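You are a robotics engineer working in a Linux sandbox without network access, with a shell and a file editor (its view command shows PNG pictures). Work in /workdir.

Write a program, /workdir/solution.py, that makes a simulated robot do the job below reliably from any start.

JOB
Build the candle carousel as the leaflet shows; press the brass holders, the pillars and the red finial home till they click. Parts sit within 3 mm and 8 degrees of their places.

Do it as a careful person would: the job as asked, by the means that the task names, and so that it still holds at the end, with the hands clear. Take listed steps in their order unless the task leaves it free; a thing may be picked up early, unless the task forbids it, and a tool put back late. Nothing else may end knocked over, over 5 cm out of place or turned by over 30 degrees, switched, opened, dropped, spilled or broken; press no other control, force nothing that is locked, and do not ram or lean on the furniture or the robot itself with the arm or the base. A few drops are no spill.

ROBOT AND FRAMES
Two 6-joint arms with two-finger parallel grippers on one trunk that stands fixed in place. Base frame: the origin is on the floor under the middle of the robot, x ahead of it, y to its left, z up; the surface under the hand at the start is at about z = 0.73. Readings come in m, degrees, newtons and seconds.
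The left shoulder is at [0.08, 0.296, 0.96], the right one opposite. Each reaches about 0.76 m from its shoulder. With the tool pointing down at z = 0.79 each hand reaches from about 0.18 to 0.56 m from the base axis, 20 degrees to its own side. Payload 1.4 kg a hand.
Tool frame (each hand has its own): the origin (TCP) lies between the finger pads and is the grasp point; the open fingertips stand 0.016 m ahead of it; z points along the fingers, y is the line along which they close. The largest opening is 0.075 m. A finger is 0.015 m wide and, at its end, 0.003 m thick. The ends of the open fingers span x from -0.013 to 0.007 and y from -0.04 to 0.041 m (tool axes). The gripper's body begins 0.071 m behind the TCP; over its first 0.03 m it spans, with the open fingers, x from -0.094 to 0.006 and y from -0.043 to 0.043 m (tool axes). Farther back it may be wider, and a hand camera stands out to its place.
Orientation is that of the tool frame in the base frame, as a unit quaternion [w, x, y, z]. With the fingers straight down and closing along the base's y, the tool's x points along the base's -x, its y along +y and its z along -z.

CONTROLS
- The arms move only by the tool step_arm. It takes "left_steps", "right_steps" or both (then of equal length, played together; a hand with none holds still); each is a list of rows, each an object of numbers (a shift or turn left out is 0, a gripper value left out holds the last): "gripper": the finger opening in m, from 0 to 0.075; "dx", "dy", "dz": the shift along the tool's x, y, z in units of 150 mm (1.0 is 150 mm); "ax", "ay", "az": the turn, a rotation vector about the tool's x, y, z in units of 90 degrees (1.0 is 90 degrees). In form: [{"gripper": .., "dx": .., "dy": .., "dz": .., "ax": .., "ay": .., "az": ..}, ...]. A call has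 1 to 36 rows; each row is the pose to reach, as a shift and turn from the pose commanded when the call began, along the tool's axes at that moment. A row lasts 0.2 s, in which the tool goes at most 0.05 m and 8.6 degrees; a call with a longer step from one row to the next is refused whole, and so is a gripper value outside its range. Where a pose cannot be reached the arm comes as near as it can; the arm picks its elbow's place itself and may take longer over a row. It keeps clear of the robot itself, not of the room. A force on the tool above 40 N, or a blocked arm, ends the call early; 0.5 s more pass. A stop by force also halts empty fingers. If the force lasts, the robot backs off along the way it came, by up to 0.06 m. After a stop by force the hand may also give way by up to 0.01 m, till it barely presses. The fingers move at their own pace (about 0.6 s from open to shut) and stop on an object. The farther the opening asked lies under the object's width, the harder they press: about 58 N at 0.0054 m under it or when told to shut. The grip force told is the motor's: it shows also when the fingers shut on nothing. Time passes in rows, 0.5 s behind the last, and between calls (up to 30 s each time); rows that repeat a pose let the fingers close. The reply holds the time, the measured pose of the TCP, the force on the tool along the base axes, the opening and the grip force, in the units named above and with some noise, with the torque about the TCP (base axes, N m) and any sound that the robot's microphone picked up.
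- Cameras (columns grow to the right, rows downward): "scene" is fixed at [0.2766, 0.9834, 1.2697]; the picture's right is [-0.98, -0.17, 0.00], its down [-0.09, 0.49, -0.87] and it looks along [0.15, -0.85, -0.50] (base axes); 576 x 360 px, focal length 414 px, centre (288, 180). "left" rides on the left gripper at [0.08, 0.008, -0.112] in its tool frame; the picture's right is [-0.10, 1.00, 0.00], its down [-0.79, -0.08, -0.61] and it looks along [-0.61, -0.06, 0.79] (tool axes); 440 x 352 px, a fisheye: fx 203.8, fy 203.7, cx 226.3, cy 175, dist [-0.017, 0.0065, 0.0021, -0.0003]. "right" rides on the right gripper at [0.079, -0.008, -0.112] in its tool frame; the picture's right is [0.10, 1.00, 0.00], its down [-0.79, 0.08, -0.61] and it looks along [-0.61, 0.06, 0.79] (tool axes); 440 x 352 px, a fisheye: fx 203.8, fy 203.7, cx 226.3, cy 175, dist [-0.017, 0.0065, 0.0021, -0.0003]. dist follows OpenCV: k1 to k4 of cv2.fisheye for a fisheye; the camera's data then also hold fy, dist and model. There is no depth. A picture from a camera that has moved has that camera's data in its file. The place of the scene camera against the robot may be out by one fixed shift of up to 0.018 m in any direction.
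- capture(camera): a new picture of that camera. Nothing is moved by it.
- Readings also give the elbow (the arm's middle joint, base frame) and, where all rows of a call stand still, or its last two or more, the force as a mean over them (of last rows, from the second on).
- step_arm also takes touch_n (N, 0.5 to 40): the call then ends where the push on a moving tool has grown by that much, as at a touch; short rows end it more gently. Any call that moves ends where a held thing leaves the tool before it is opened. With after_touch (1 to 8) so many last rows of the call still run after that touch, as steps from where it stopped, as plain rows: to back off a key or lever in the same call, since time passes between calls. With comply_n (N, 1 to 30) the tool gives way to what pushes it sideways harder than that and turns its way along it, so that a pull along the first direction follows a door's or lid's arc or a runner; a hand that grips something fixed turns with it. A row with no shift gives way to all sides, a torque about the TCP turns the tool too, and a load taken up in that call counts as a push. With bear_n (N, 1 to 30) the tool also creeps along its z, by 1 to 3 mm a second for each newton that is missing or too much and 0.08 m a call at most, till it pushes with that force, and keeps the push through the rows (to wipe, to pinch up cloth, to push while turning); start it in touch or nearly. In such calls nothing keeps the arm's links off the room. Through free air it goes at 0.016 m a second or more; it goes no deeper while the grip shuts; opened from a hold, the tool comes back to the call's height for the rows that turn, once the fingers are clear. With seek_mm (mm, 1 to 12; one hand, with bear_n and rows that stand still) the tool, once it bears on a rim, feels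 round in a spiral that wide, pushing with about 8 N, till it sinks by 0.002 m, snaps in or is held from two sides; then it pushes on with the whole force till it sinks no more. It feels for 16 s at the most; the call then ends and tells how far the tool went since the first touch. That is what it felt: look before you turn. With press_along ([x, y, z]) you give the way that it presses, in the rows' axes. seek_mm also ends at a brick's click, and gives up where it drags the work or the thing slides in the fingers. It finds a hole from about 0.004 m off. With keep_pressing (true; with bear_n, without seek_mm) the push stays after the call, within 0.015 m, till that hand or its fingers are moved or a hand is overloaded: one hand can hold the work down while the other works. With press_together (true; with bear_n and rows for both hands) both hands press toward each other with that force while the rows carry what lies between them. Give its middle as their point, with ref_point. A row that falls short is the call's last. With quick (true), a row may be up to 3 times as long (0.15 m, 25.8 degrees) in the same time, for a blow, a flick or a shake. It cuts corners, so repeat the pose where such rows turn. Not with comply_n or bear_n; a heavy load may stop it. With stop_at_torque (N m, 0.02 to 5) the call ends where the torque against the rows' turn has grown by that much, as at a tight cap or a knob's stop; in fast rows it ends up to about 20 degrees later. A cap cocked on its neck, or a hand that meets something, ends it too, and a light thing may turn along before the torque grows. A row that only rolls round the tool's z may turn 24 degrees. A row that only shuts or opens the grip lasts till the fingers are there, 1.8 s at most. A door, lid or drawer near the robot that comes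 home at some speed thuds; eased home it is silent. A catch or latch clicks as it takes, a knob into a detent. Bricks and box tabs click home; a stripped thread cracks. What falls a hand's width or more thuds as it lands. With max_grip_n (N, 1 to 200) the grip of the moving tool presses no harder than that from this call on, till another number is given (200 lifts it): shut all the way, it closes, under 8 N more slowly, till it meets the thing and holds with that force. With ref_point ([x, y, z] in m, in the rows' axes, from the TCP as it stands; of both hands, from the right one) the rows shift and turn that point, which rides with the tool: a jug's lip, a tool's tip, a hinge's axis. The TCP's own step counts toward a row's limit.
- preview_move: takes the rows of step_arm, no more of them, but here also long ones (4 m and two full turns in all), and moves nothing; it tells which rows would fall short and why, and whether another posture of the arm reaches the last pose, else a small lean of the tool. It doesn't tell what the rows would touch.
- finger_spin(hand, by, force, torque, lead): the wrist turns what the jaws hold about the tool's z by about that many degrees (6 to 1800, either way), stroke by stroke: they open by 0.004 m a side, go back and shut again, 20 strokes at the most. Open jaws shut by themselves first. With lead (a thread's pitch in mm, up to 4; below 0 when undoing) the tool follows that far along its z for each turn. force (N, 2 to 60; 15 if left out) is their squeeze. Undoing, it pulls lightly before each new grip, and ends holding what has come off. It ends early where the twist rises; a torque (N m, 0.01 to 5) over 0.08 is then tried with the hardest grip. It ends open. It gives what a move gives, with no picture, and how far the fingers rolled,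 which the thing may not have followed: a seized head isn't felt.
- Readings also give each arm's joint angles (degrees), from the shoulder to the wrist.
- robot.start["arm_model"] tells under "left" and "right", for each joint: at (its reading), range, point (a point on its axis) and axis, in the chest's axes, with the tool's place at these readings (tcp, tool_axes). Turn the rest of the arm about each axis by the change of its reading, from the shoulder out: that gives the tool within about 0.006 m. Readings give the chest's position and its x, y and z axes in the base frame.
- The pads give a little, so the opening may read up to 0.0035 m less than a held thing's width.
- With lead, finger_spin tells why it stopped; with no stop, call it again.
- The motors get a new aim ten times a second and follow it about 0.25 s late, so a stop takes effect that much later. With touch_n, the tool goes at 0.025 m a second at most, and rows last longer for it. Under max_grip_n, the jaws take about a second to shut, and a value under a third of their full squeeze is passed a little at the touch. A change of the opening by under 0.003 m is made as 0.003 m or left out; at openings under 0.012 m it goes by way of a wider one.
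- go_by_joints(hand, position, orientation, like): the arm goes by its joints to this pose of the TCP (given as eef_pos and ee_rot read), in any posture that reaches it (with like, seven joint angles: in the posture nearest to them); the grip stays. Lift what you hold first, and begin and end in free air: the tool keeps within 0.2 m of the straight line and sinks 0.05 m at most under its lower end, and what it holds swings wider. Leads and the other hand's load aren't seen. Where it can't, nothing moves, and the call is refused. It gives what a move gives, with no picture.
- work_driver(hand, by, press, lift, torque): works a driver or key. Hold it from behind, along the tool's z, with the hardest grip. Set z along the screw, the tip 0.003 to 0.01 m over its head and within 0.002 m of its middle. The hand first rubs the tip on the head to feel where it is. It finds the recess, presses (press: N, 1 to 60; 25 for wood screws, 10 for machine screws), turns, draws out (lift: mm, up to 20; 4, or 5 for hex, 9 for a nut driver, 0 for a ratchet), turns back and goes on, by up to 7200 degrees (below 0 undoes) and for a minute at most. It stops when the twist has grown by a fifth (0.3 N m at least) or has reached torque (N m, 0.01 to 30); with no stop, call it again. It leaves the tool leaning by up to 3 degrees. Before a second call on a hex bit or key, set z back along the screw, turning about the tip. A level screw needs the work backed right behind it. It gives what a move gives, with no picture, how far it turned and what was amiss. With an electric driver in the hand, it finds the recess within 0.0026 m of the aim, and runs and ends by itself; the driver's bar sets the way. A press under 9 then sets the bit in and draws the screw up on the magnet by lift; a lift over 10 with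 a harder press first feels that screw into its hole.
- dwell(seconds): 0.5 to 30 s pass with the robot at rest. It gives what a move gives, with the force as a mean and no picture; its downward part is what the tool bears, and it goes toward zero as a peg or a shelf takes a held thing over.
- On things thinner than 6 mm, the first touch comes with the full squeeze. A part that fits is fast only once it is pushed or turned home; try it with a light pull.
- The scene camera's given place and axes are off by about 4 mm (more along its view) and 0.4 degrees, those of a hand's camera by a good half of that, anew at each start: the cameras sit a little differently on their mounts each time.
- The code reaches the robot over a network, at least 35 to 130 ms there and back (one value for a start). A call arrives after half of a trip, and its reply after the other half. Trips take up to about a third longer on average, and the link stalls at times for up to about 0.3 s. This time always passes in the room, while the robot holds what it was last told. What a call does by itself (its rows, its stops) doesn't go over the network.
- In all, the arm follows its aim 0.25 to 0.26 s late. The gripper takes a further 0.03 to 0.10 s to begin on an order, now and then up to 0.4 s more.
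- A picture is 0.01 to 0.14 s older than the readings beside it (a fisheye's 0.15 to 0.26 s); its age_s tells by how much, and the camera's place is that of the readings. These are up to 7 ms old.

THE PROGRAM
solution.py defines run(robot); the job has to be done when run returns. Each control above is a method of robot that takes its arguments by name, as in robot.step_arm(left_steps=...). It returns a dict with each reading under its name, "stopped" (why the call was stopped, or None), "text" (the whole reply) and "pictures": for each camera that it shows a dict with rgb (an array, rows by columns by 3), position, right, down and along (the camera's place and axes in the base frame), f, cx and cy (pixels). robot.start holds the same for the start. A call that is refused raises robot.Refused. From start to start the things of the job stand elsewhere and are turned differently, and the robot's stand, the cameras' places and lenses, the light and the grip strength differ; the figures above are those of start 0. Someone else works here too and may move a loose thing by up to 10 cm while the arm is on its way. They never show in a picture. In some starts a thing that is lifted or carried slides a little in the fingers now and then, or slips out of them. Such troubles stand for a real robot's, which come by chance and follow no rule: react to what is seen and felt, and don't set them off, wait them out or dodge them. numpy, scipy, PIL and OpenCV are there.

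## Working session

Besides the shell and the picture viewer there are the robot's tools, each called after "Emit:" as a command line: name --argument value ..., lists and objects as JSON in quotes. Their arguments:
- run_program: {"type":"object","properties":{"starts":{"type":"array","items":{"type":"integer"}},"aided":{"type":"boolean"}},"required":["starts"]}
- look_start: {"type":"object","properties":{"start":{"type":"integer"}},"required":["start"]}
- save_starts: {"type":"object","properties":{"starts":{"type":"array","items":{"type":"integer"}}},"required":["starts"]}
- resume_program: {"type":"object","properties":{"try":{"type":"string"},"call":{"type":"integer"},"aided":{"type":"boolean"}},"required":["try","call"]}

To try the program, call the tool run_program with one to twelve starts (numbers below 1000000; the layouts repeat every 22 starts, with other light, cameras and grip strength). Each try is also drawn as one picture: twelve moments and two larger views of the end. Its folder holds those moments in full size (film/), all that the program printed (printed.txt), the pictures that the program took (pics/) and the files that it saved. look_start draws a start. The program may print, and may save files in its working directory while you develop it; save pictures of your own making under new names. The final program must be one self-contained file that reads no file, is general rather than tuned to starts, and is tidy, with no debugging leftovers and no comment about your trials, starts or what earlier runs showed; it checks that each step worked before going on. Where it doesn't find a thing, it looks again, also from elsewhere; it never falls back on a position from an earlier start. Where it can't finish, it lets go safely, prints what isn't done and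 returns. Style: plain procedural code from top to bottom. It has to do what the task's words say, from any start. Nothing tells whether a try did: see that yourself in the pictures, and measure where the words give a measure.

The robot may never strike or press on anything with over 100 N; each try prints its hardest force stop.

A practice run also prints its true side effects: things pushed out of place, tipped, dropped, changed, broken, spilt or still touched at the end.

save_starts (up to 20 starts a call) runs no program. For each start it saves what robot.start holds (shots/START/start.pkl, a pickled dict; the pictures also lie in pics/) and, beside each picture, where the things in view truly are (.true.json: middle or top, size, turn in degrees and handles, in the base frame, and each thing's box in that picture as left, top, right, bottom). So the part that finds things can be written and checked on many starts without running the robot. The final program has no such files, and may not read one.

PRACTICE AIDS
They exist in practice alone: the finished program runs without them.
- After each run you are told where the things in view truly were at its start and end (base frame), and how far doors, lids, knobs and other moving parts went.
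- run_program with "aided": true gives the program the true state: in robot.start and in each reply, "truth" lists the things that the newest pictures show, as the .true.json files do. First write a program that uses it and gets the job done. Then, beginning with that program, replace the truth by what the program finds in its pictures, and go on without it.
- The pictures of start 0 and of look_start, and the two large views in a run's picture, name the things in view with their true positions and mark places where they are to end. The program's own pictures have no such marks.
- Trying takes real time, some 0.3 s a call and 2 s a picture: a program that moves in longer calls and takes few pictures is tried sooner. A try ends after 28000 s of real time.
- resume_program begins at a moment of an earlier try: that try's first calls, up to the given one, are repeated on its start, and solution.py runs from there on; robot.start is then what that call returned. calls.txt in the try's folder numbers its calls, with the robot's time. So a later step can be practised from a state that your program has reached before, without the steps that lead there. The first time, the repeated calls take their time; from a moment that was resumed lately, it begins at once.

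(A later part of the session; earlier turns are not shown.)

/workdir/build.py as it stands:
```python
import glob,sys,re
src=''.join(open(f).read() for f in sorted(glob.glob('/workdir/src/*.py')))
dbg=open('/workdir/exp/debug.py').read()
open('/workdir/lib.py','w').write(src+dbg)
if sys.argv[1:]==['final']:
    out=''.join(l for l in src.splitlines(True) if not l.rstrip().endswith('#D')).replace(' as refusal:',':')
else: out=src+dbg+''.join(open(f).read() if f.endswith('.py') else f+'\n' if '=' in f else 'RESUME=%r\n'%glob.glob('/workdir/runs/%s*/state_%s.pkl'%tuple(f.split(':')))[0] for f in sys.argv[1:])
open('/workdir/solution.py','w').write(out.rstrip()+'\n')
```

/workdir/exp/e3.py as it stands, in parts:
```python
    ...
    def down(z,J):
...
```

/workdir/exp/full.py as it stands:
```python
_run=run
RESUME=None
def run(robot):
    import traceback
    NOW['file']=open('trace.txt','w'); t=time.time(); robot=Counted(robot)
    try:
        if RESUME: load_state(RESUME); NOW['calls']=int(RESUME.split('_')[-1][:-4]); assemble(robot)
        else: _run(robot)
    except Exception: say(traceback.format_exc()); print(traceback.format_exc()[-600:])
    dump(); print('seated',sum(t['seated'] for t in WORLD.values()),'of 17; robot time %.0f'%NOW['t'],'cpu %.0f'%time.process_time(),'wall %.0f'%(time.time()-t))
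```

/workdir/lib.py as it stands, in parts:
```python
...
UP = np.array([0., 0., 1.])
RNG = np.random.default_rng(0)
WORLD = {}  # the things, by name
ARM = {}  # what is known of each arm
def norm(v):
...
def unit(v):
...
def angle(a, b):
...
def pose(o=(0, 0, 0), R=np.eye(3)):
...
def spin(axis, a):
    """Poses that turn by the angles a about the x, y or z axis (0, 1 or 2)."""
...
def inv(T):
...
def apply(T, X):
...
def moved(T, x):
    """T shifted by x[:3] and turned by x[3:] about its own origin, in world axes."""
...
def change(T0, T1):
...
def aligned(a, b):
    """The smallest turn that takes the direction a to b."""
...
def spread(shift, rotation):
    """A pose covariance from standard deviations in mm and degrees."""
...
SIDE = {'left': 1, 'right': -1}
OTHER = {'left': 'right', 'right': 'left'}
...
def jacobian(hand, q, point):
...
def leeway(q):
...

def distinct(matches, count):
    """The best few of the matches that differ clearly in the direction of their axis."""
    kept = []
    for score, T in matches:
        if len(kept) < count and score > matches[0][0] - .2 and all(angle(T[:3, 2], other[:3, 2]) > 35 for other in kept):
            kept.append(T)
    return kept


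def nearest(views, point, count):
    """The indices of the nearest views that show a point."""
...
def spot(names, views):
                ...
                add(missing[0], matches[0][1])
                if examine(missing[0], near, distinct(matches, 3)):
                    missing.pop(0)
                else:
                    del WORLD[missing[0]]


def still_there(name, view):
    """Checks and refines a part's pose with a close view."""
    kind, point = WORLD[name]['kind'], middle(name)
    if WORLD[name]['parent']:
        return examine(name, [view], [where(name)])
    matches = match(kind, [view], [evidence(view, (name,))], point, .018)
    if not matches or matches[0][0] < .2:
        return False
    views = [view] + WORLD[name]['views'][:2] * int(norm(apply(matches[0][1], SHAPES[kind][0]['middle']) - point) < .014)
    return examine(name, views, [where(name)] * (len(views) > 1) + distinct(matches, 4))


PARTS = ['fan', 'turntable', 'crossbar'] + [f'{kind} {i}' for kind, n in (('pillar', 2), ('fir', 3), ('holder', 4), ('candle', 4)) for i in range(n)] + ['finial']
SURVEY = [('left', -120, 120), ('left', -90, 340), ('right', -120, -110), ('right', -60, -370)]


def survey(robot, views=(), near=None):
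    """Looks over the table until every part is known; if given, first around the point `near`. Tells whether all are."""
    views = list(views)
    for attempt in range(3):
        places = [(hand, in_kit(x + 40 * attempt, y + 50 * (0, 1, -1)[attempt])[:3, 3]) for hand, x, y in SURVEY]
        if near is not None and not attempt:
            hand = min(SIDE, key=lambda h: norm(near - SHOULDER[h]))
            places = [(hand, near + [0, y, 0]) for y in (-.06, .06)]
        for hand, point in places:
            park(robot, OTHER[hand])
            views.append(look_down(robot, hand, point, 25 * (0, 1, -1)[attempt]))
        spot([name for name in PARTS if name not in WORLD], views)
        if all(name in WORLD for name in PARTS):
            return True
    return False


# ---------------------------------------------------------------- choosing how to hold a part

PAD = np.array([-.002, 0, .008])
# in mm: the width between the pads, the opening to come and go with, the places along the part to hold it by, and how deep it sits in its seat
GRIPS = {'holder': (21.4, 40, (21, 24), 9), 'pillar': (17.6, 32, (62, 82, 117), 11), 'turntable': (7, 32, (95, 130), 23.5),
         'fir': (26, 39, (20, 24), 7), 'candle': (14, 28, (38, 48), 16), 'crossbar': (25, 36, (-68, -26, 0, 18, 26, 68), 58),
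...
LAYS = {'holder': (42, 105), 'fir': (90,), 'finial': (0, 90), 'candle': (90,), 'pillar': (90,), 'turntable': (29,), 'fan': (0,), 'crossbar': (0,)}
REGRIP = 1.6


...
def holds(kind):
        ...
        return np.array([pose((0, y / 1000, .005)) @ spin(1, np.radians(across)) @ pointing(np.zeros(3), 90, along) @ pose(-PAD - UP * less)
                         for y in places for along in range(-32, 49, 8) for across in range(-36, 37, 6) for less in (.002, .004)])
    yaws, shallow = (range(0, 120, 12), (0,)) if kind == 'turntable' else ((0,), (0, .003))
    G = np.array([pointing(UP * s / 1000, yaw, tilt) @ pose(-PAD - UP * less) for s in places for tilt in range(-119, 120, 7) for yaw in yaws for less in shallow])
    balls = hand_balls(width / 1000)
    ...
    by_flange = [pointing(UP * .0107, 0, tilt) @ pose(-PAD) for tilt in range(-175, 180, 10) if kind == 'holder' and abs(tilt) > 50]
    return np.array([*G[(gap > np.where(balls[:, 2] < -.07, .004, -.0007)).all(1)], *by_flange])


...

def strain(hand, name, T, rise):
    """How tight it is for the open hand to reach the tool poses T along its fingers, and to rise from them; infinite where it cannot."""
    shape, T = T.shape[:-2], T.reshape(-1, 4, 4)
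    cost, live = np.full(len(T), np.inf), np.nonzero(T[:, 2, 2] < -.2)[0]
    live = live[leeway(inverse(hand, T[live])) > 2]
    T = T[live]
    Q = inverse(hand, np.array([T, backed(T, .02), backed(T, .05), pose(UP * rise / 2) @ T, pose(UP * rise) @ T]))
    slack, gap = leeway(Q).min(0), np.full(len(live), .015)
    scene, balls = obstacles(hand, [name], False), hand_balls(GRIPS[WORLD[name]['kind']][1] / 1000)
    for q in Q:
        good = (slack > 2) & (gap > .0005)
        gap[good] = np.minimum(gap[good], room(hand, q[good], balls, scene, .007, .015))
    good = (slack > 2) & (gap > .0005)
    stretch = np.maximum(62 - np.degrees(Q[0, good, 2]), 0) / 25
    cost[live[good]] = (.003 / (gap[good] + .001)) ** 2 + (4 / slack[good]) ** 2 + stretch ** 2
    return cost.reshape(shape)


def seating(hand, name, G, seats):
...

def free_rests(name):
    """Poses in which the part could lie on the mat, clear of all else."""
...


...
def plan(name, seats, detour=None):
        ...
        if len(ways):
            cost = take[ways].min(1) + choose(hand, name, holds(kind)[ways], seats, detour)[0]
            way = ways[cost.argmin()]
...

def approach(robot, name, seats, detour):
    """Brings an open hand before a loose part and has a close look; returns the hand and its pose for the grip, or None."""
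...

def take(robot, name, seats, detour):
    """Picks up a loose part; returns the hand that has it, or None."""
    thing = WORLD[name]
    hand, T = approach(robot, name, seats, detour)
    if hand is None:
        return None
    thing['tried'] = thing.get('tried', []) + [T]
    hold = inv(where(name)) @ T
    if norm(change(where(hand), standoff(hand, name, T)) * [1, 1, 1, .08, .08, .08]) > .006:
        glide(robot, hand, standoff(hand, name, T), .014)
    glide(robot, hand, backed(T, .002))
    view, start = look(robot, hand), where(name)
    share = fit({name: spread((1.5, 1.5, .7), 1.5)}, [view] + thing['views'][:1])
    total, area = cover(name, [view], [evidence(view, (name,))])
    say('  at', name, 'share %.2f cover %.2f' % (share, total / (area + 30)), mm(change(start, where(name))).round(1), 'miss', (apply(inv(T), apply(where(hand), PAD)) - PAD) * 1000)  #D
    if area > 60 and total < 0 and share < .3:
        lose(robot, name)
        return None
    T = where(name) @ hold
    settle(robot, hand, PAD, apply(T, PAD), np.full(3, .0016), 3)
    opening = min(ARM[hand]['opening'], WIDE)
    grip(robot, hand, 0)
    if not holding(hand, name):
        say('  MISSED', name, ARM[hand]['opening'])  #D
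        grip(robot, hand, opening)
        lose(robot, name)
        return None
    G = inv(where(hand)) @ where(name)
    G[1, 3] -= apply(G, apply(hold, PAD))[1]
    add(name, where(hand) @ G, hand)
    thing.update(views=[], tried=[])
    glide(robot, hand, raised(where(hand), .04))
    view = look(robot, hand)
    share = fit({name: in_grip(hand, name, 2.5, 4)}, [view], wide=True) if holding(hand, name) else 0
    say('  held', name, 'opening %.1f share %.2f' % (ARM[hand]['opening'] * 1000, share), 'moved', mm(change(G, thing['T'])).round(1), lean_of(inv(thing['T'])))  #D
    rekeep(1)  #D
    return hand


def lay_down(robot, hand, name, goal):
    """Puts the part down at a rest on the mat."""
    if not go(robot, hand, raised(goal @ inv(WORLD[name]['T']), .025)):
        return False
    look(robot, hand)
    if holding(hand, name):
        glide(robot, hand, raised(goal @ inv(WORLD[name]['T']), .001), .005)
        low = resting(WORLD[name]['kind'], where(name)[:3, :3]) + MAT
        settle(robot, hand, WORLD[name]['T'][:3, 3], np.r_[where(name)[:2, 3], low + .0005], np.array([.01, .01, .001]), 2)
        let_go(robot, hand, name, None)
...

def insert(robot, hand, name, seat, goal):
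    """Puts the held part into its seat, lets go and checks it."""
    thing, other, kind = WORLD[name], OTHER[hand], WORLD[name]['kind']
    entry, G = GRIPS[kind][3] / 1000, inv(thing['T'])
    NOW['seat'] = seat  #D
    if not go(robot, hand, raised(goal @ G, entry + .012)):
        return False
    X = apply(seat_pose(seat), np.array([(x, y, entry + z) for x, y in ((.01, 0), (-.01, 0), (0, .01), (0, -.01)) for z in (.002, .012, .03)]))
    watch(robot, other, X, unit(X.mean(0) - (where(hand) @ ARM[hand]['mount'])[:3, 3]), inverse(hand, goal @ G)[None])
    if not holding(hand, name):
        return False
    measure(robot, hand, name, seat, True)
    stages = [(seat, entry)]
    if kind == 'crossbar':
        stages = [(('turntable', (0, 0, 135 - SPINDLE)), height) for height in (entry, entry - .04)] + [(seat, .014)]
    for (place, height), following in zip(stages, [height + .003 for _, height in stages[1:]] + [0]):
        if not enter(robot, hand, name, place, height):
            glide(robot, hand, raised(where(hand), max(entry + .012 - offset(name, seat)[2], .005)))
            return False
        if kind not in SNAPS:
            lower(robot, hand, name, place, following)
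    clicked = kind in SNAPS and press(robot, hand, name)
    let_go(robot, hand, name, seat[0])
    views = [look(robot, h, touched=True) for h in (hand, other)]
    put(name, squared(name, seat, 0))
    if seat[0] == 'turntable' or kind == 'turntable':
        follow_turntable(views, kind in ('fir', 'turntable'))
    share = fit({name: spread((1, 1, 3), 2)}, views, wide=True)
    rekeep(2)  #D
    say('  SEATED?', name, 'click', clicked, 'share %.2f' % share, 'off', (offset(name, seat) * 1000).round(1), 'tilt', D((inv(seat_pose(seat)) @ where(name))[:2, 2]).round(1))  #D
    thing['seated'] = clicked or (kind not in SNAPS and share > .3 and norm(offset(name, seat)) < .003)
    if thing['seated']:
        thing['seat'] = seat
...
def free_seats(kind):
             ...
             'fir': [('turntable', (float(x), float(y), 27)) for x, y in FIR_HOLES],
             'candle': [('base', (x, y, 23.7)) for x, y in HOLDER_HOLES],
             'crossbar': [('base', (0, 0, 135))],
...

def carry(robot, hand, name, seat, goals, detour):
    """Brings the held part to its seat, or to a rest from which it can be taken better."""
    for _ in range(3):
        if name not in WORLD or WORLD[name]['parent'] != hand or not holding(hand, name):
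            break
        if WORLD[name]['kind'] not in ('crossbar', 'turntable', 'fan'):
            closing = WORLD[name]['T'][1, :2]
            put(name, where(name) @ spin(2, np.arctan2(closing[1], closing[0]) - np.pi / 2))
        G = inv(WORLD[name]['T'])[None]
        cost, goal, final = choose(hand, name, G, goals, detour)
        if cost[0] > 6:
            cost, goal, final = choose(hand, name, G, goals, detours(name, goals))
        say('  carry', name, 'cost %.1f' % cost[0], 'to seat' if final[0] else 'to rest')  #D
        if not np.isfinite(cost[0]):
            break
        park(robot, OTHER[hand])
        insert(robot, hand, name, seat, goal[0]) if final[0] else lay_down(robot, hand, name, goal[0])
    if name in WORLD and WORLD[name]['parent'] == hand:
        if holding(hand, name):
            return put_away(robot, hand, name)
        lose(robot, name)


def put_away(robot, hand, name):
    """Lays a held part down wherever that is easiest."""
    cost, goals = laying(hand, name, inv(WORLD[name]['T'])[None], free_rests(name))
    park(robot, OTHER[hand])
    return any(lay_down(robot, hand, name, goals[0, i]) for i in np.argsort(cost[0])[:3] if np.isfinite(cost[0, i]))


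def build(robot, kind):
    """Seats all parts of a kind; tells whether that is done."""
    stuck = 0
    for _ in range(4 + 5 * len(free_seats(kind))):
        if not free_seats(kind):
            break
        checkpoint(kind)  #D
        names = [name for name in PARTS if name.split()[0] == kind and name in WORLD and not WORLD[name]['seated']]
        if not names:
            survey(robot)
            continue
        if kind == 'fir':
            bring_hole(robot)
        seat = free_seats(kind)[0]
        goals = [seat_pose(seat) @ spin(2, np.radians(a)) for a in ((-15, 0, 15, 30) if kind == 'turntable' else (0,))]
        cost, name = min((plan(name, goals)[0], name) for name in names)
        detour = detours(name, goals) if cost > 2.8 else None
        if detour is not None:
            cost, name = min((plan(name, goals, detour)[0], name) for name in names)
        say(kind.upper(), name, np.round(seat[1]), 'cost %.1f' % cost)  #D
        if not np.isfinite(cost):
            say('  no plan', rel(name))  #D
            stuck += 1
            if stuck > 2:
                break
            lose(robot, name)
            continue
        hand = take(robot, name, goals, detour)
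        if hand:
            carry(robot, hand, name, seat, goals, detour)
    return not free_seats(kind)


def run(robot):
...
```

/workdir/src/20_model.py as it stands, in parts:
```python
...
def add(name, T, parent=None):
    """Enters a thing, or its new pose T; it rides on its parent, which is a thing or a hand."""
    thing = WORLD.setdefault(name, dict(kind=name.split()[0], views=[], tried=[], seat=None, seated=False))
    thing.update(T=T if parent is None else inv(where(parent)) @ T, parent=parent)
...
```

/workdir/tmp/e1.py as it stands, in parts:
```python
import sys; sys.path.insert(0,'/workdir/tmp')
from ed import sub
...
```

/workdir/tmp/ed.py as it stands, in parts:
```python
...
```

```bash
cd /workdir && cat > tmp/e2.py <<'EOF'
import sys,re; sys.path.insert(0,'/workdir/tmp')
from ed import sub
def swap(f,name,new):
    import glob
    f=glob.glob('/workdir/src/'+f+'*')[0]; s=open(f).read()
    m=re.search(r'^def %s\(.*?(?=\n\n\n|\Z)'%name,s,re.S|re.M); assert m,name
    open(f,'w').write(s[:m.start()]+new.strip('\n')+s[m.end():])
open('/workdir/tmp/ed.py','a').write('''
def swap(f,name,new):
    import glob,re
    f=glob.glob('/workdir/src/'+f+'*')[0]; s=open(f).read()
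    m=re.search(r'^def %s\\(.*?(?=\\n\\n\\n|\\Z)'%name,s,re.S|re.M); assert m,name
    open(f,'w').write(s[:m.start()]+new.strip('\\n')+s[m.end():])
''')
sub('20',"views=[], tried=[], seat=None, seated=False))","views=[], lead=1, tried=[], boldness=0, presses=0, seat=None, seated=False))")
swap('72','examine','''
def examine(name, views, guesses, doubt=None):
    """Measures a part from each of some guesses at its pose and keeps the best, with its lead over the best that lies otherwise.
    Tells whether edges and colours agree with that."""
    thing, proofs, results = WORLD[name], [evidence(view, (name,)) for view in views], []
    for T in guesses:
        put(name, T)
        shift = (3, 3, 4 if thing['kind'] == 'turntable' and len(views) > 1 else 1)
        free = {name: spread(shift, (.8, .8, 4) if abs(T[2, 2]) > .99 else (2.5, 2.5, 7)) if doubt is None else doubt}
        share = fit(free, views, wide=True)
        if thing['kind'] == 'turntable':
            face_holes(name, views, 120)
            share = fit(free, views)
        results.append((share - .1 * (T[2, 2] < -.9),) + cover(name, views, proofs) + (where(name),))
    scale = np.median([area for _, _, area, _ in results]) + 30
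    scores = [share + .5 * total / scale for share, total, _, _ in results]
    share, total, area, T = results[np.argmax(scores)]
    put(name, T)
    thing['lead'] = max(scores) - max([score for score, result in zip(scores, results) if angle(result[3][:3, 2], T[:3, 2]) > 25], default=0)
    say('   examine', name, len(views), 'lead %.2f' % thing['lead'], ' '.join('t%.0f:%.2f+%.2f' % (angle(r[3][:3, 2], UP), r[0], r[1] / scale) for _, r in sorted(zip(scores, results), key=lambda x: -x[0])[:4]))  #D
    return min(share, total / (area + 30)) > .15 and share + total / (area + 30) > .6
''')
swap('72','distinct','''
def distinct(matches, count):
    """The best matches for each way of resting, up to `count` of each that differ clearly in their heading."""
    kept = []
    for score, T in matches:
        alike = [other for other in kept if abs(other[2, 2] - T[2, 2]) < .01]
        if len(alike) < count and score > matches[0][0] - .3 and all(angle(T[:3, 2], other[:3, 2]) > 30 for other in alike):
            kept.append(T)
    return kept
''')
sub('72','''                if examine(missing[0], near, distinct(matches, 3)):
                    missing.pop(0)
''','''                if examine(missing[0], near, distinct(matches, 2)):
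                    WORLD[missing.pop(0)]['views'] = near
''')
swap('72','still_there','''
def still_there(name, view):
    """Checks and refines a part's pose with a close view, and with the earlier ones if it has not moved."""
    thing, before, point = WORLD[name], where(name), middle(name)
    views, guesses = [view], [before]
    if not thing['parent']:
        matches = match(thing['kind'], views, [evidence(view, (name,))], point, .018)
        if not matches or matches[0][0] < .2:
            return False
        stayed = norm(apply(matches[0][1], SHAPES[thing['kind']][0]['middle']) - point) < .014
        views += [old for old in thing['views'] if stayed and norm(old['T'][:3, 3] - view['T'][:3, 3]) > .04][:3]
        guesses = guesses * (len(views) > 1) + distinct(matches, 3)
    if examine(name, views, guesses):
        thing['views'] = views
        return True
    put(name, before)
    return False


def hidden(name, view):
    """Whether most of a part is out of a view's sight."""
    X, eye = apply(where(name), load_balls(WORLD[name]['kind'])[:, :3]), view['T'][:3, 3]
    shown = (cast(bodies(VISIBLE, [name]), eye, unit(X - eye))[0] > norm(X - eye)) * lookup(view['mask'], project(view, X))
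    return WORLD[name]['kind'] != 'fan' and shown.mean() < .5


def look_closer(robot, name):
    """Checks a loose part with a close view from a new side."""
    point, views = middle(name), WORLD[name]['views']
    hand = min(SIDE, key=lambda h: norm(point - SHOULDER[h]))
    park(robot, OTHER[hand])
    watch(robot, hand, point[None], point - (views[0]['T'] if views else where(hand))[:3, 3])
    view = look(robot, hand, bare=True)
    return still_there(name, view) or hidden(name, view)
''')
# ---- planner
sub('80',"'turntable': (7, 32, (95, 130), 23.5)","'turntable': (7, 32, (100, 130), 23.5)")
sub('80',"for less in (.002, .004)])","for less in (.002, .004, .0065)])")
sub('80',"for tilt in range(-119, 120, 7) for yaw in yaws for less in shallow])","for tilt in range(-limit, limit + 1, 7) for yaw in yaws for less in shallow])")
sub('80',"    yaws, shallow = (range(0, 120, 12), (0,)) if kind == 'turntable' else ((0,), (0, .003))\n","    yaws, shallow, palm = (range(0, 120, 12), (0,), .015) if kind == 'turntable' else ((0,), (0, .003), .004)\n    limit = 175 if kind in ('finial', 'fir') else 119\n")
sub('80',"np.where(balls[:, 2] < -.07, .004, -.0007)","np.where(balls[:, 2] < -.07, palm, -.0007)")
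sub('80',"REGRIP = 1.6\n","REGRIP = 1.6  # the cost of laying a part down for a better grip\nTUMBLE = 12  # the cost of laying it down anyhow, to see how it comes to rest\n")
swap('80','strain','''
def strain(hand, name, T, rise):
    """How tight it is for the open hand to reach the tool poses T along its fingers, and to rise from them; infinite where it cannot."""
    shape, T, give = T.shape[:-2], T.reshape(-1, 4, 4), min(WORLD[name]['boldness'], 3)
    cost, live = np.full(len(T), np.inf), np.nonzero(T[:, 2, 2] < -.2)[0]
    live = live[leeway(inverse(hand, T[live])) + give > 2]
    T = T[live]
    Q = inverse(hand, np.array([T, backed(T, .02), backed(T, .05), pose(UP * rise / 2) @ T, pose(UP * rise) @ T]))
    slack, gap = leeway(Q).min(0) + give, np.full(len(live), .015)
    scene, balls = obstacles(hand, [name], False), hand_balls(GRIPS[WORLD[name]['kind']][1] / 1000)
    for q in Q:
        good = (slack > 2) & (gap > .0005)
        gap[good] = np.minimum(gap[good], room(hand, q[good], balls, scene, .007 - .002 * give, .015) + .0008 * give)
    good = (slack > 2) & (gap > .0005)
    stretch = np.maximum(62 - np.degrees(Q[0, good, 2]), 0) / 25
    cost[live[good]] = (.003 / (gap[good] + .001)) ** 2 + (4 / slack[good]) ** 2 + stretch ** 2
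    return cost.reshape(shape)
''')
swap('80','free_rests','''
def free_rests(name, G=None, n=3000):
    """Poses in which the part could lie on the mat, clear of all else; given a hold, those in which that hold points down."""
    kind, headings = WORLD[name]['kind'], RNG.uniform(-180, 180, n)
    if G is None:
        R, lift = spin(2, np.radians(headings)) @ spin(1, np.radians(RNG.choice(LAYS[kind], n))), 0
    else:
        R, lift = pointing(np.zeros(3), headings / 3, RNG.uniform(0, 35, n)) @ pose(R=G[:3, :3].T), RNG.uniform(0, .012, n)
    T = where('kit') @ pose(np.column_stack([RNG.uniform(-.16, .05, n), RNG.uniform(-.36, .36, n), resting(kind, R[:, :3, :3]) + lift])) @ R
    balls = load_balls(kind)
    X = apply(T, balls[:, :3]).reshape(-1, 3)
    gap = np.min([distance(b, X) for b in bodies(('seen', 'solid'), [name]) if b['colour'] != 'mat'], 0).reshape(n, -1) - balls[:, 3]
    on_mat = (np.abs(apply(inv(where('kit')), X)[:, :2] + [.02, 0]) < [.16, .39]).all(1).reshape(n, -1)
    return T[((gap > .018) & on_mat).all(1)][:max(45000 // len(holds(kind)), 40)]
''')
sub('80',"cost = take[ways].min(1) + choose(hand, name, holds(kind)[ways], seats, detour)[0]","cost = take[ways].min(1) + np.minimum(choose(hand, name, holds(kind)[ways], seats, detour)[0], TUMBLE)")
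# ---- handling
swap('85','approach','''
def square_up(name, T):
    """Turns the frame of a round part about its axis until the tool pose T closes along its y."""
    if WORLD[name]['kind'] not in ('crossbar', 'turntable', 'fan'):
        x, y, _ = T[:3, 1] @ where(name)[:3, :3]
        put(name, where(name) @ spin(2, np.arctan2(y, x) - np.pi / 2))


def approach(robot, name, seats, detour):
    """Brings an open hand before a part and has a close look; returns the hand and its pose for the grip, or None."""
    thing, side_looks = WORLD[name], 0
    for _ in range(6):
        cost, hand, T = plan(name, seats, detour)
        say('  plan', name, rel(name), 'cost %.1f' % cost, hand, '' if hand is None else lean_of(inv(where(name)) @ T))  #D
        if hand is None:
            break
        square_up(name, T)
        hold, before = inv(where(name)) @ T, where(name)
        park(robot, OTHER[hand])
        if not go(robot, hand, standoff(hand, name, T), widest(hand, name, T)):
            thing['tried'].append(T)
            continue
        view = look(robot, hand, bare=True)
        found = still_there(name, view) or hidden(name, view) or thing['seat']
        if found and thing['lead'] < .1 and not side_looks:
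            side_looks, found, hand = 1, look_closer(robot, name), None
        if not found:
            lose(robot, name)
            break
        if thing['kind'] in ('turntable', 'crossbar'):
            options = where(name) @ likes(thing['kind']) @ hold
        else:
            options = [pose(where(name)[:3, 3], aligned(before[:3, 2], where(name)[:3, 2]) @ before[:3, :3]) @ hold]
        kept = min(options, key=lambda option: norm(change(T, option)))
        if hand and norm(change(T, kept) * [1, 1, 1, .08, .08, .08]) < .018:
            if strain(hand, name, kept, .04) + min(choose(hand, name, hold[None], seats, detour)[0][0], TUMBLE) < cost + 1:
                return hand, kept
    return None, None


def regard(hand, name, views):
    """Measures a held part anew, from several guesses at how it has turned between the pads."""
    pad = where(hand) @ pose(PAD)
    turns = range(-180, 180, 20) if WORLD[name]['kind'] in ('holder', 'fir', 'finial') else range(-30, 31, 15)
    examine(name, views, pad @ spin(1, np.radians(turns)) @ inv(pad) @ where(name), in_grip(hand, name, 4, 4))
''')
swap('85','take','''
def take(robot, name, seats, detour):
    """Grips a part, and lifts it unless it is already in its seat; returns the hand that has it, or None."""
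    thing = WORLD[name]
    hand, T = approach(robot, name, seats, detour)
    if hand is None:
        return None
    thing['tried'].append(T)
    hold = inv(where(name)) @ T
    if norm(change(where(hand), standoff(hand, name, T)) * [1, 1, 1, .08, .08, .08]) > .006:
        glide(robot, hand, standoff(hand, name, T), .014)
    glide(robot, hand, backed(T, .002))
    view = look(robot, hand)
    start = where(name)  #D
    share = fit({name: spread((1.5, 1.5, .7), 1.5)}, [view] + thing['views'][:1])
    total, area = cover(name, [view], [evidence(view, (name,))])
    say('  at', name, 'share %.2f cover %.2f' % (share, total / (area + 30)), mm(change(start, where(name))).round(1), 'miss', (apply(inv(T), apply(where(hand), PAD)) - PAD) * 1000)  #D
    if area > 60 and total < 0 and share < .3:
        lose(robot, name)
        return None
    settle(robot, hand, PAD, apply(where(name) @ hold, PAD), np.full(3, .0016), 3)
    opening = min(ARM[hand]['opening'], WIDE)
    grip(robot, hand, 0)
    if not holding(hand, name):
        say('  MISSED', name, ARM[hand]['opening'])  #D
        grip(robot, hand, opening)
        lose(robot, name)
        return None
    G = inv(where(hand)) @ where(name)
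    G[1, 3] -= apply(G, apply(hold, PAD))[1]
    add(name, where(hand) @ G, hand)
    thing['views'] = []
    if not thing['seat']:
        thing['tried'] = []
        glide(robot, hand, raised(where(hand), .04))
    view = look(robot, hand, touched=bool(thing['seat']))
    share = holding(hand, name) and fit({name: in_grip(hand, name, 2.5, 4)}, [view], wide=True)  #D
    if holding(hand, name) and fit({name: in_grip(hand, name, 2.5, 4)}, [view], wide=True) < .5:
        regard(hand, name, [view])
    say('  held', name, 'opening %.1f share %.2f' % (ARM[hand]['opening'] * 1000, share), 'moved', mm(change(G, thing['T'])).round(1), lean_of(inv(thing['T'])))  #D
    rekeep(1)  #D
    return hand
''')
sub('85','''    share = holding(hand, name) and fit({name: in_grip(hand, name, 2.5, 4)}, [view], wide=True)  #D
    if holding(hand, name) and fit({name: in_grip(hand, name, 2.5, 4)}, [view], wide=True) < .5:
''','''    share = fit({name: in_grip(hand, name, 2.5, 4)}, [view], wide=True) if holding(hand, name) else 1
    if share < .5:
''')
sub('85','''        low = resting(WORLD[name]['kind'], where(name)[:3, :3]) + MAT
''','''        low = goal[2, 3] + resting(WORLD[name]['kind'], where(name)[:3, :3]) - resting(WORLD[name]['kind'], goal[:3, :3])
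''')
swap('85','measure','''
def follow_base(views):
    """Searches more widely for a base that is not where it was."""
    before, share = where('base'), fit({'base': spread((.5, .5, .01), (.01, .01, .3))}, views)
    if share < .3:
        found = [fit({'base': spread((reach, reach, .01), (.01, .01, 5))}, views, wide=True) for reach in (25, 15, 5)][-1]
        say('   BASE share %.2f -> %.2f' % (share, found), mm(change(before, where('base'))).round(1))  #D
        if found < share + .2:
            put('base', before)


def measure(robot, hand, name, seat, touched=False):
    """Measures the held part and its seat with both cameras."""
    views = [look(robot, h, touched=touched) for h in (hand, OTHER[hand])]
    if touched:
        follow_base(views)
    free = {name: in_grip(hand, name, 1.5, 2.5), 'base': spread((1, 1, .01), (.01, .01, 1.5))}
    if seat[0] == 'turntable' or WORLD[name]['kind'] == 'crossbar':
        follow_turntable(views, WORLD[name]['kind'] == 'fir')
        free['turntable'] = spread((.3, .3, .1), (.5, .5, 3))
    free.update({view['hand']: view['cov'] + spread(1.5, .3) for view in views})
    share = fit(free, views, wide=touched)
    if share < .35:
        regard(hand, name, views)
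        share = fit(free, views)
    rekeep(2)  #D
    say('   measure %.2f' % share, 'off', (offset(name, seat) * 1000).round(1), 'tilt', D((inv(seat_pose(seat)) @ where(name))[:2, 2]).round(1), 'F', ARM[hand]['force'].round(0), 'TT', D(where('turntable')[:2, 2]).round(1) if 'turntable' in free else '')  #D
''')
swap('85','push','''
def loading(hand, q, point):
    """By how much the motors' aims must lead for each newton with which a point of the tool is to press straight down."""
    return -jacobian(hand, q, point)[2] * (1 / STIFFNESS + 1 / FLEX)


def push(robot, hand, name, drop, depth, forces, count, vigour=.2):
    """Lands the part from the height `drop`, then pushes it down by `depth` with a growing force while the wrist wobbles."""
    arm, shoulder_only = ARM[hand], np.eye(6)[1]
    J, load = jacobian(hand, arm['true'], where(name)[:3, 3])[:3], loading(hand, arm['true'], where(name)[:3, 3])
    start, land = arm['q'] + arm['sag'] + shoulder_only * arm['lag'], -shoulder_only * max(drop, 0) / J[2, 1]
    Q = [start + land * f for f in np.linspace(0, 1, 5)] if drop > 0 else []
    if depth > .008:
        sink = inverse(hand, raised(where(hand), -depth)) - arm['true']
        start = start + (1 - shoulder_only) * arm['lag'] * np.clip(sink / np.radians(1), -1, 1)
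    else:
        ease_of = np.diag([.01, 1, .05, 1, 1, .05])
        sink = ease_of @ J.T @ np.linalg.solve(J @ ease_of @ J.T + 1e-4 * np.eye(3), -UP * depth)
    for i, (f, force) in enumerate(zip(np.linspace(0, 1, count), np.linspace(*forces, count))):
        swing = (1.6 * arm['lag'] + vigour * min(force, 10) * norm(J.T) / STIFFNESS) * (i < count - 1)
        wobble = swing * [0, 0, 0, np.cos(i * np.pi / 2), np.sin(i * np.pi / 2), 0]
        Q.append(start + land + sink * f + force * load + wobble)
    done = command(robot, hand, np.array(Q))
    say('   pushed %.0f N' % forces[1], 'reads', (offset_now(name) * 1000).round(1), 'F', arm['force'].round(0))  #D
    relax(robot, hand)
    return done
''')
swap('85','enter','''
def rims(kind, seat):
    """The rims that a part meets on its way down: for each, the seat to aim at, and its height above that."""
    entry, spindle = GRIPS[kind][3] / 1000, ('turntable', (0, 0, 135 - SPINDLE))
    return [(spindle, entry), (spindle, .019), (seat, .014)] if kind == 'crossbar' else [(seat, entry)]


def rims_passed(name, seat):
    inside = norm(offset(name, rims(WORLD[name]['kind'], seat)[0][0])[:2]) < .011
    return sum(inside and offset(name, place)[2] < entry - .0022 for place, entry in rims(WORLD[name]['kind'], seat))


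def enter(robot, hand, name, seat):
    """Works the part past each rim on its way; tells whether it did. It is never lifted back over a rim."""
    kind, landed = WORLD[name]['kind'], None
    stages = rims(kind, seat)
    for attempt in range(6 + 4 * len(stages)):
        stage = rims_passed(name, seat)
        if stage == len(stages) or not holding(hand, name):
            break
        place, entry = stages[stage]
        vigour = min(.2 + .15 * attempt, .7) if kind in ('holder', 'pillar') else .2
        if landed == stage and offset(name, place)[2] < entry - .0003 and entry < .05:
            landed = None
            push(robot, hand, name, 0, .003, (3, 8), 12, (vigour + .2) / 2)
        else:
            glide(robot, hand, squared(name, place, entry + (.001 if stage == 2 else .005)) @ inv(WORLD[name]['T']))
            measure(robot, hand, name, seat)
            if rims_passed(name, seat) > stage:
                continue
            landed, aside = stage, RNG.standard_normal(3) * [.0007, .0007, 0] * (attempt > 1 + stage)
            push(robot, hand, name, aim(robot, hand, name, place, entry, aside), .003, (0, 1.5) if entry > .05 else (1, 4), 16, vigour)
        measure(robot, hand, name, seat, True)
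    return holding(hand, name) and rims_passed(name, seat) == len(stages)
''')
swap('85','lower','''
def lower(robot, hand, name, seat):
    """Lets an entered part down to its seat, as far as it goes with little force."""
    for attempt in range(3):
        height = offset(name, seat)[2]
        if height < .0015 + .0005 * attempt or not holding(hand, name):
            return
        push(robot, hand, name, 0, height, (1, 3 + 2 * attempt), int(8 + 500 * height))
        measure(robot, hand, name, seat, True)
''')
swap('85','press','''
def clicked():
    return any('snap' in sound or 'click' in sound for sound in SOUNDS)


def press(robot, hand, name):
    """Presses harder and harder until the part clicks."""
    WORLD[name]['presses'] += 1
    for forces in ((2, 9), (6, 15), (10, 21), (14, 27), (18, 32))[:3 + WORLD[name]['presses']]:
        if clicked() or not holding(hand, name) or not push(robot, hand, name, 0, .003, forces, 9):
            return


def surroundings(name, seat):
    """Points around the place where a part meets its seat."""
    entry = GRIPS[WORLD[name]['kind']][3] / 1000
    return apply(seat_pose(seat), np.array([(x, y, entry + z) for x, y in ((.01, 0), (-.01, 0), (0, .01), (0, -.01)) for z in (.002, .012, .03)]))


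def inspect(robot, hand, name, seat):
    """Measures a part that was let go in its seat; returns the share of its edges that were found."""
    kind, last, results = WORLD[name]['kind'], np.clip(offset(name, seat)[2], 0, .06), []
    views = [look(robot, h, touched=True) for h in (hand, OTHER[hand])]
    for height in [0] + [last] * int(last > .003):
        put(name, squared(name, seat, height))
        if seat[0] == 'turntable' or kind == 'turntable':
            follow_turntable(views, kind in ('fir', 'turntable'))
        results.append((fit({name: spread((1, 1, 3), 2)}, views, wide=True), where(name)))
    share, T = max(results, key=lambda result: result[0])
    put(name, T)
    rekeep(2)  #D
    say('  SEATED?', name, 'click', clicked(), 'share %.2f' % share, 'off', (offset(name, seat) * 1000).round(1), 'tilt', D((inv(seat_pose(seat)) @ where(name))[:2, 2]).round(1))  #D
    audit(views)  #D
    return share


def check(robot, hand, name, seat):
    """Finds out whether a part that was let go is home, only part of the way in, or gone."""
    thing, snaps = WORLD[name], WORLD[name]['kind'] in SNAPS
    share = inspect(robot, hand, name, seat)
    if not (snaps and clicked()) and (share < .4 or offset(name, seat)[2] > .0022 or snaps):
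        X = surroundings(name, seat)
        watch(robot, OTHER[hand], X, X.mean(0) - (where(hand) @ ARM[hand]['mount'])[:3, 3])
        share = inspect(robot, hand, name, seat)
    home = offset(name, seat)[2] < (.001 if snaps else .0025) and (not snaps or thing['presses'] > 1)
    if snaps and clicked() or share > .28 and norm(offset(name, seat)[:2]) < .008:
        thing.update(seat=seat, seated=home or snaps and clicked(), lead=1)
        if snaps and thing['seated']:
            put(name, squared(name, seat, 0))
    else:
        lose(robot, name)
''')
swap('85','insert','''
def insert(robot, hand, name, seat, goal):
    """Puts the held part into its seat, lets go and checks it. A part that does not get in stays in the hand."""
    thing, other, kind = WORLD[name], OTHER[hand], WORLD[name]['kind']
    entry, T, X = GRIPS[kind][3] / 1000, goal @ inv(thing['T']), surroundings(name, seat)
    NOW['seat'] = seat  #D
    if not thing['seat'] and not go(robot, hand, raised(T, entry + .014)):
        return
    q = inverse(hand, T)
    ahead = [q, q + 7 * loading(hand, q, goal[:3, 3]), inverse(hand, backed(T, .05))]
    watch(robot, other, X, X.mean(0) - (where(hand) @ ARM[hand]['mount'])[:3, 3], ahead)
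    if not holding(hand, name):
        return
    SOUNDS.clear()
    measure(robot, hand, name, seat, True)
    now = squared(name, seat, 0) @ inv(thing['T'])
    if not rims_passed(name, seat) and norm(change(T, now) * [1, 1, 1, .08, .08, .08]) > .012 and strain(hand, name, now, entry) > 6:
        say('  hold changed', lean_of(inv(thing['T'])))  #D
        return
    if not enter(robot, hand, name, seat):
        if holding(hand, name) and not rims_passed(name, seat):
            thing['seat'] = None
            glide(robot, hand, raised(where(hand), max(entry + .014 - offset(name, seat)[2], .005)))
            return
    elif kind in SNAPS:
        park(robot, other)
        press(robot, hand, name)
    else:
        lower(robot, hand, name, seat)
    let_go(robot, hand, name, seat[0])
    check(robot, hand, name, seat)
''')
# ---- the job
sub('90',"(x, y, 23.7)","(x, y, 24.2)")
swap('90','carry','''
def carry(robot, hand, name, seat, goals, detour):
    """Brings the held part to its seat, or to a rest from which it can be taken better."""
    for attempt in range(4):
        if name not in WORLD or WORLD[name]['parent'] != hand:
            return
        if not holding(hand, name):
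            break
        park(robot, OTHER[hand])
        if WORLD[name]['seat']:
            insert(robot, hand, name, seat, squared(name, seat, 0))
            continue
        square_up(name, where(hand))
        G = inv(WORLD[name]['T'])[None]
        cost, goal, final = choose(hand, name, G, goals, detour)
        if cost[0] > 6:
            cost, goal, final = choose(hand, name, G, goals, detours(name, goals))
        say('  carry', name, 'cost %.1f' % cost[0], 'to seat' if final[0] else 'to rest')  #D
        if not np.isfinite(cost[0]) or attempt == 3:
            break
        if final[0]:
            insert(robot, hand, name, seat, goal[0])
        elif not lay_down(robot, hand, name, goal[0]):
            detour = detours(name, goals)
    if name in WORLD and WORLD[name]['parent'] == hand:
        put_away(robot, hand, name)
''')
swap('90','put_away','''
def put_away(robot, hand, name):
    """Lays a held part down wherever that is easiest: on one of its rests, else anyhow, else right below the hand."""
    G = inv(WORLD[name]['T'])
    say('  put away', name, holding(hand, name))  #D
    for hold in (None, G):
        cost, goals = laying(hand, name, G[None], free_rests(name, hold))
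        for i in np.argsort(cost[0])[:3]:
            if holding(hand, name) and np.isfinite(cost[0, i]) and lay_down(robot, hand, name, goals[0, i]):
                return
    if holding(hand, name):
        Q = straight(hand, where(hand), raised(where(hand), TABLE - where(hand)[2, 3]), 100)
        free = np.cumprod((room(hand, Q, own_balls(hand), obstacles(hand)) > .001) & (leeway(Q) > 0)).sum()
        drive(robot, hand, ease(np.vstack([ARM[hand]['true'], Q[:free + 1]]), .008))
        let_go(robot, hand, name, None)
    lose(robot, name)
''')
sub('85','''    look(robot, hand)
    if holding(hand, name):
        glide(robot, hand, raised(goal @ inv(WORLD[name]['T']), .001), .005)
        low = goal[2, 3] + resting(WORLD[name]['kind'], where(name)[:3, :3]) - resting(WORLD[name]['kind'], goal[:3, :3])
        settle(robot, hand, WORLD[name]['T'][:3, 3], np.r_[where(name)[:2, 3], low + .0005], np.array([.01, .01, .001]), 2)
        let_go(robot, hand, name, None)
        say('  laid', name, rel(name))  #D
        if not still_there(name, look(robot, hand)):
            lose(robot, name)
    return True
''','''    view = look(robot, hand)
    if not holding(hand, name):
        return False
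    fit({name: in_grip(hand, name, 1.5, 2.5)}, [view], wide=True)
    glide(robot, hand, raised(goal @ inv(WORLD[name]['T']), .002), .005)
    low = goal[2, 3] + resting(WORLD[name]['kind'], where(name)[:3, :3]) - resting(WORLD[name]['kind'], goal[:3, :3])
    settle(robot, hand, WORLD[name]['T'][:3, 3], np.r_[where(name)[:2, 3], low + .0005], np.array([.01, .01, .001]), 2)
    let_go(robot, hand, name, None)
    say('  laid', name, rel(name))  #D
    if not still_there(name, look(robot, hand)):
        lose(robot, name)
    return True
''')
swap('90','build','''
def build(robot, kind):
    """Seats all parts of a kind; tells whether that is done."""
    for _ in range(8 + 5 * len(free_seats(kind))):
        if not free_seats(kind):
            break
        checkpoint(kind)  #D
        names = [name for name in PARTS if name.split()[0] == kind and name in WORLD and not WORLD[name]['seated']]
        if not names:
            survey(robot)
            continue
        names = [name for name in names if WORLD[name]['seat']][:1] or names
        if kind == 'fir' and not WORLD[names[0]]['seat']:
            bring_hole(robot)
        seat = WORLD[names[0]]['seat'] or free_seats(kind)[0]
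        goals = [seat_pose(seat) @ spin(2, np.radians(a)) for a in ((-15, 0, 15, 30) if kind == 'turntable' else (0,))]
        cost, name = min((plan(name, goals)[0], name) for name in names)
        detour = detours(name, goals) if cost > 2.8 and not WORLD[name]['seat'] else None
        if detour is not None:
            cost, name = min((plan(name, goals, detour)[0], name) for name in names)
        say(kind.upper(), name, np.round(seat[1]), 'cost %.1f' % cost)  #D
        if np.isfinite(cost):
            hand = take(robot, name, goals, detour)
            if hand:
                carry(robot, hand, name, seat, goals, detour)
            continue
        for name in names:
            say('  no plan', name, rel(name))  #D
            WORLD[name]['boldness'] += 1
            if not look_closer(robot, name) and not WORLD[name]['seat']:
                lose(robot, name)
    return not free_seats(kind)
''')
open('/workdir/exp/debug.py','a').write('''
def audit(views):
    out=[]
    for n,t in WORLD.items():
        if t['seated'] and t['kind'] not in ('holder','pillar'):
            total,area=cover(n,views,[evidence(v,(n,)) for v in views]); out.append('%s %.2f/%.0f'%(n.replace(' ',''),total/(area+30),area))
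    if out: say('   audit',' '.join(out))
''')
EOF
python tmp/e2.py && python build.py exp/full.py && python -c "
import pickle;s=pickle.load(open('shots/3/start.pkl','rb'));print(list(s))
import lib" && python -m pyflakes solution.py 2>&1 | head; cat tmp/fake.py | head -60
```

```text
['stopped', 'text', 'time', 'left_eef_pos', 'left_ee_rot', 'left_wrist_force', 'left_ft_torque', 'left_opening', 'left_gripper_force', 'left_joint angles', 'left_elbow', 'right_eef_pos', 'right_ee_rot', 'right_wrist_force', 'right_ft_torque', 'right_opening', 'right_gripper_force', 'right_joint angles', 'right_elbow', 'chest position', 'chest axes', 'pictures', 'arm_model']
python3.13: No module named pyflakes
"""Kinematic stand-in to catch syntax errors."""
import pickle,sys,numpy as np
sys.path.insert(0,'/workdir')
import importlib; S=importlib.import_module('solution')
class R:
    class Refused(Exception): pass
    def __init__(s,n):
        s.start=pickle.load(open(f'/workdir/shots/{n}/start.pkl','rb')); s.r=dict(s.start); s.T={h:S.pose(s.r[h+"_eef_pos"],S.Rotation.from_quat(np.roll(s.r[h+"_ee_rot"],-1)).as_matrix()) for h in S.SIDE}
    def capture(s,camera): return s.r
    def dwell(s,seconds): return s.r
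    def step_arm(s,**kw):
        for h in S.SIDE:
            if h+'_steps' in kw:
                w=kw[h+'_steps'][-1]; s.T[h]=s.T[h]@S.pose(np.array([w['dx'],w['dy'],w['dz']])*.15,S.turn(np.array([w['ax'],w['ay'],w['az']])*np.pi/2))
                q=np.degrees(S.inverse(h,S.pose(S.ARM[h]["error"][6:9])@s.T[h])); g=-S.SIDE[h]
                s.r[h+'_joint angles']=[g*q[0],q[1],0,q[2],q[3],g*q[4]+90,g*q[5]]; s.r[h+'_eef_pos']=s.T[h][:3,3]; s.r[h+'_ee_rot']=np.roll(S.Rotation.from_matrix(s.T[h][:3,:3]).as_quat(),1)
                if 'gripper' in w: s.r[h+'_opening']=max(w['gripper'],.02)
        return s.r
import os; os.chdir('/tmp'); S.run(R(int(sys.argv[1]) if len(sys.argv)>1 else 6))
```

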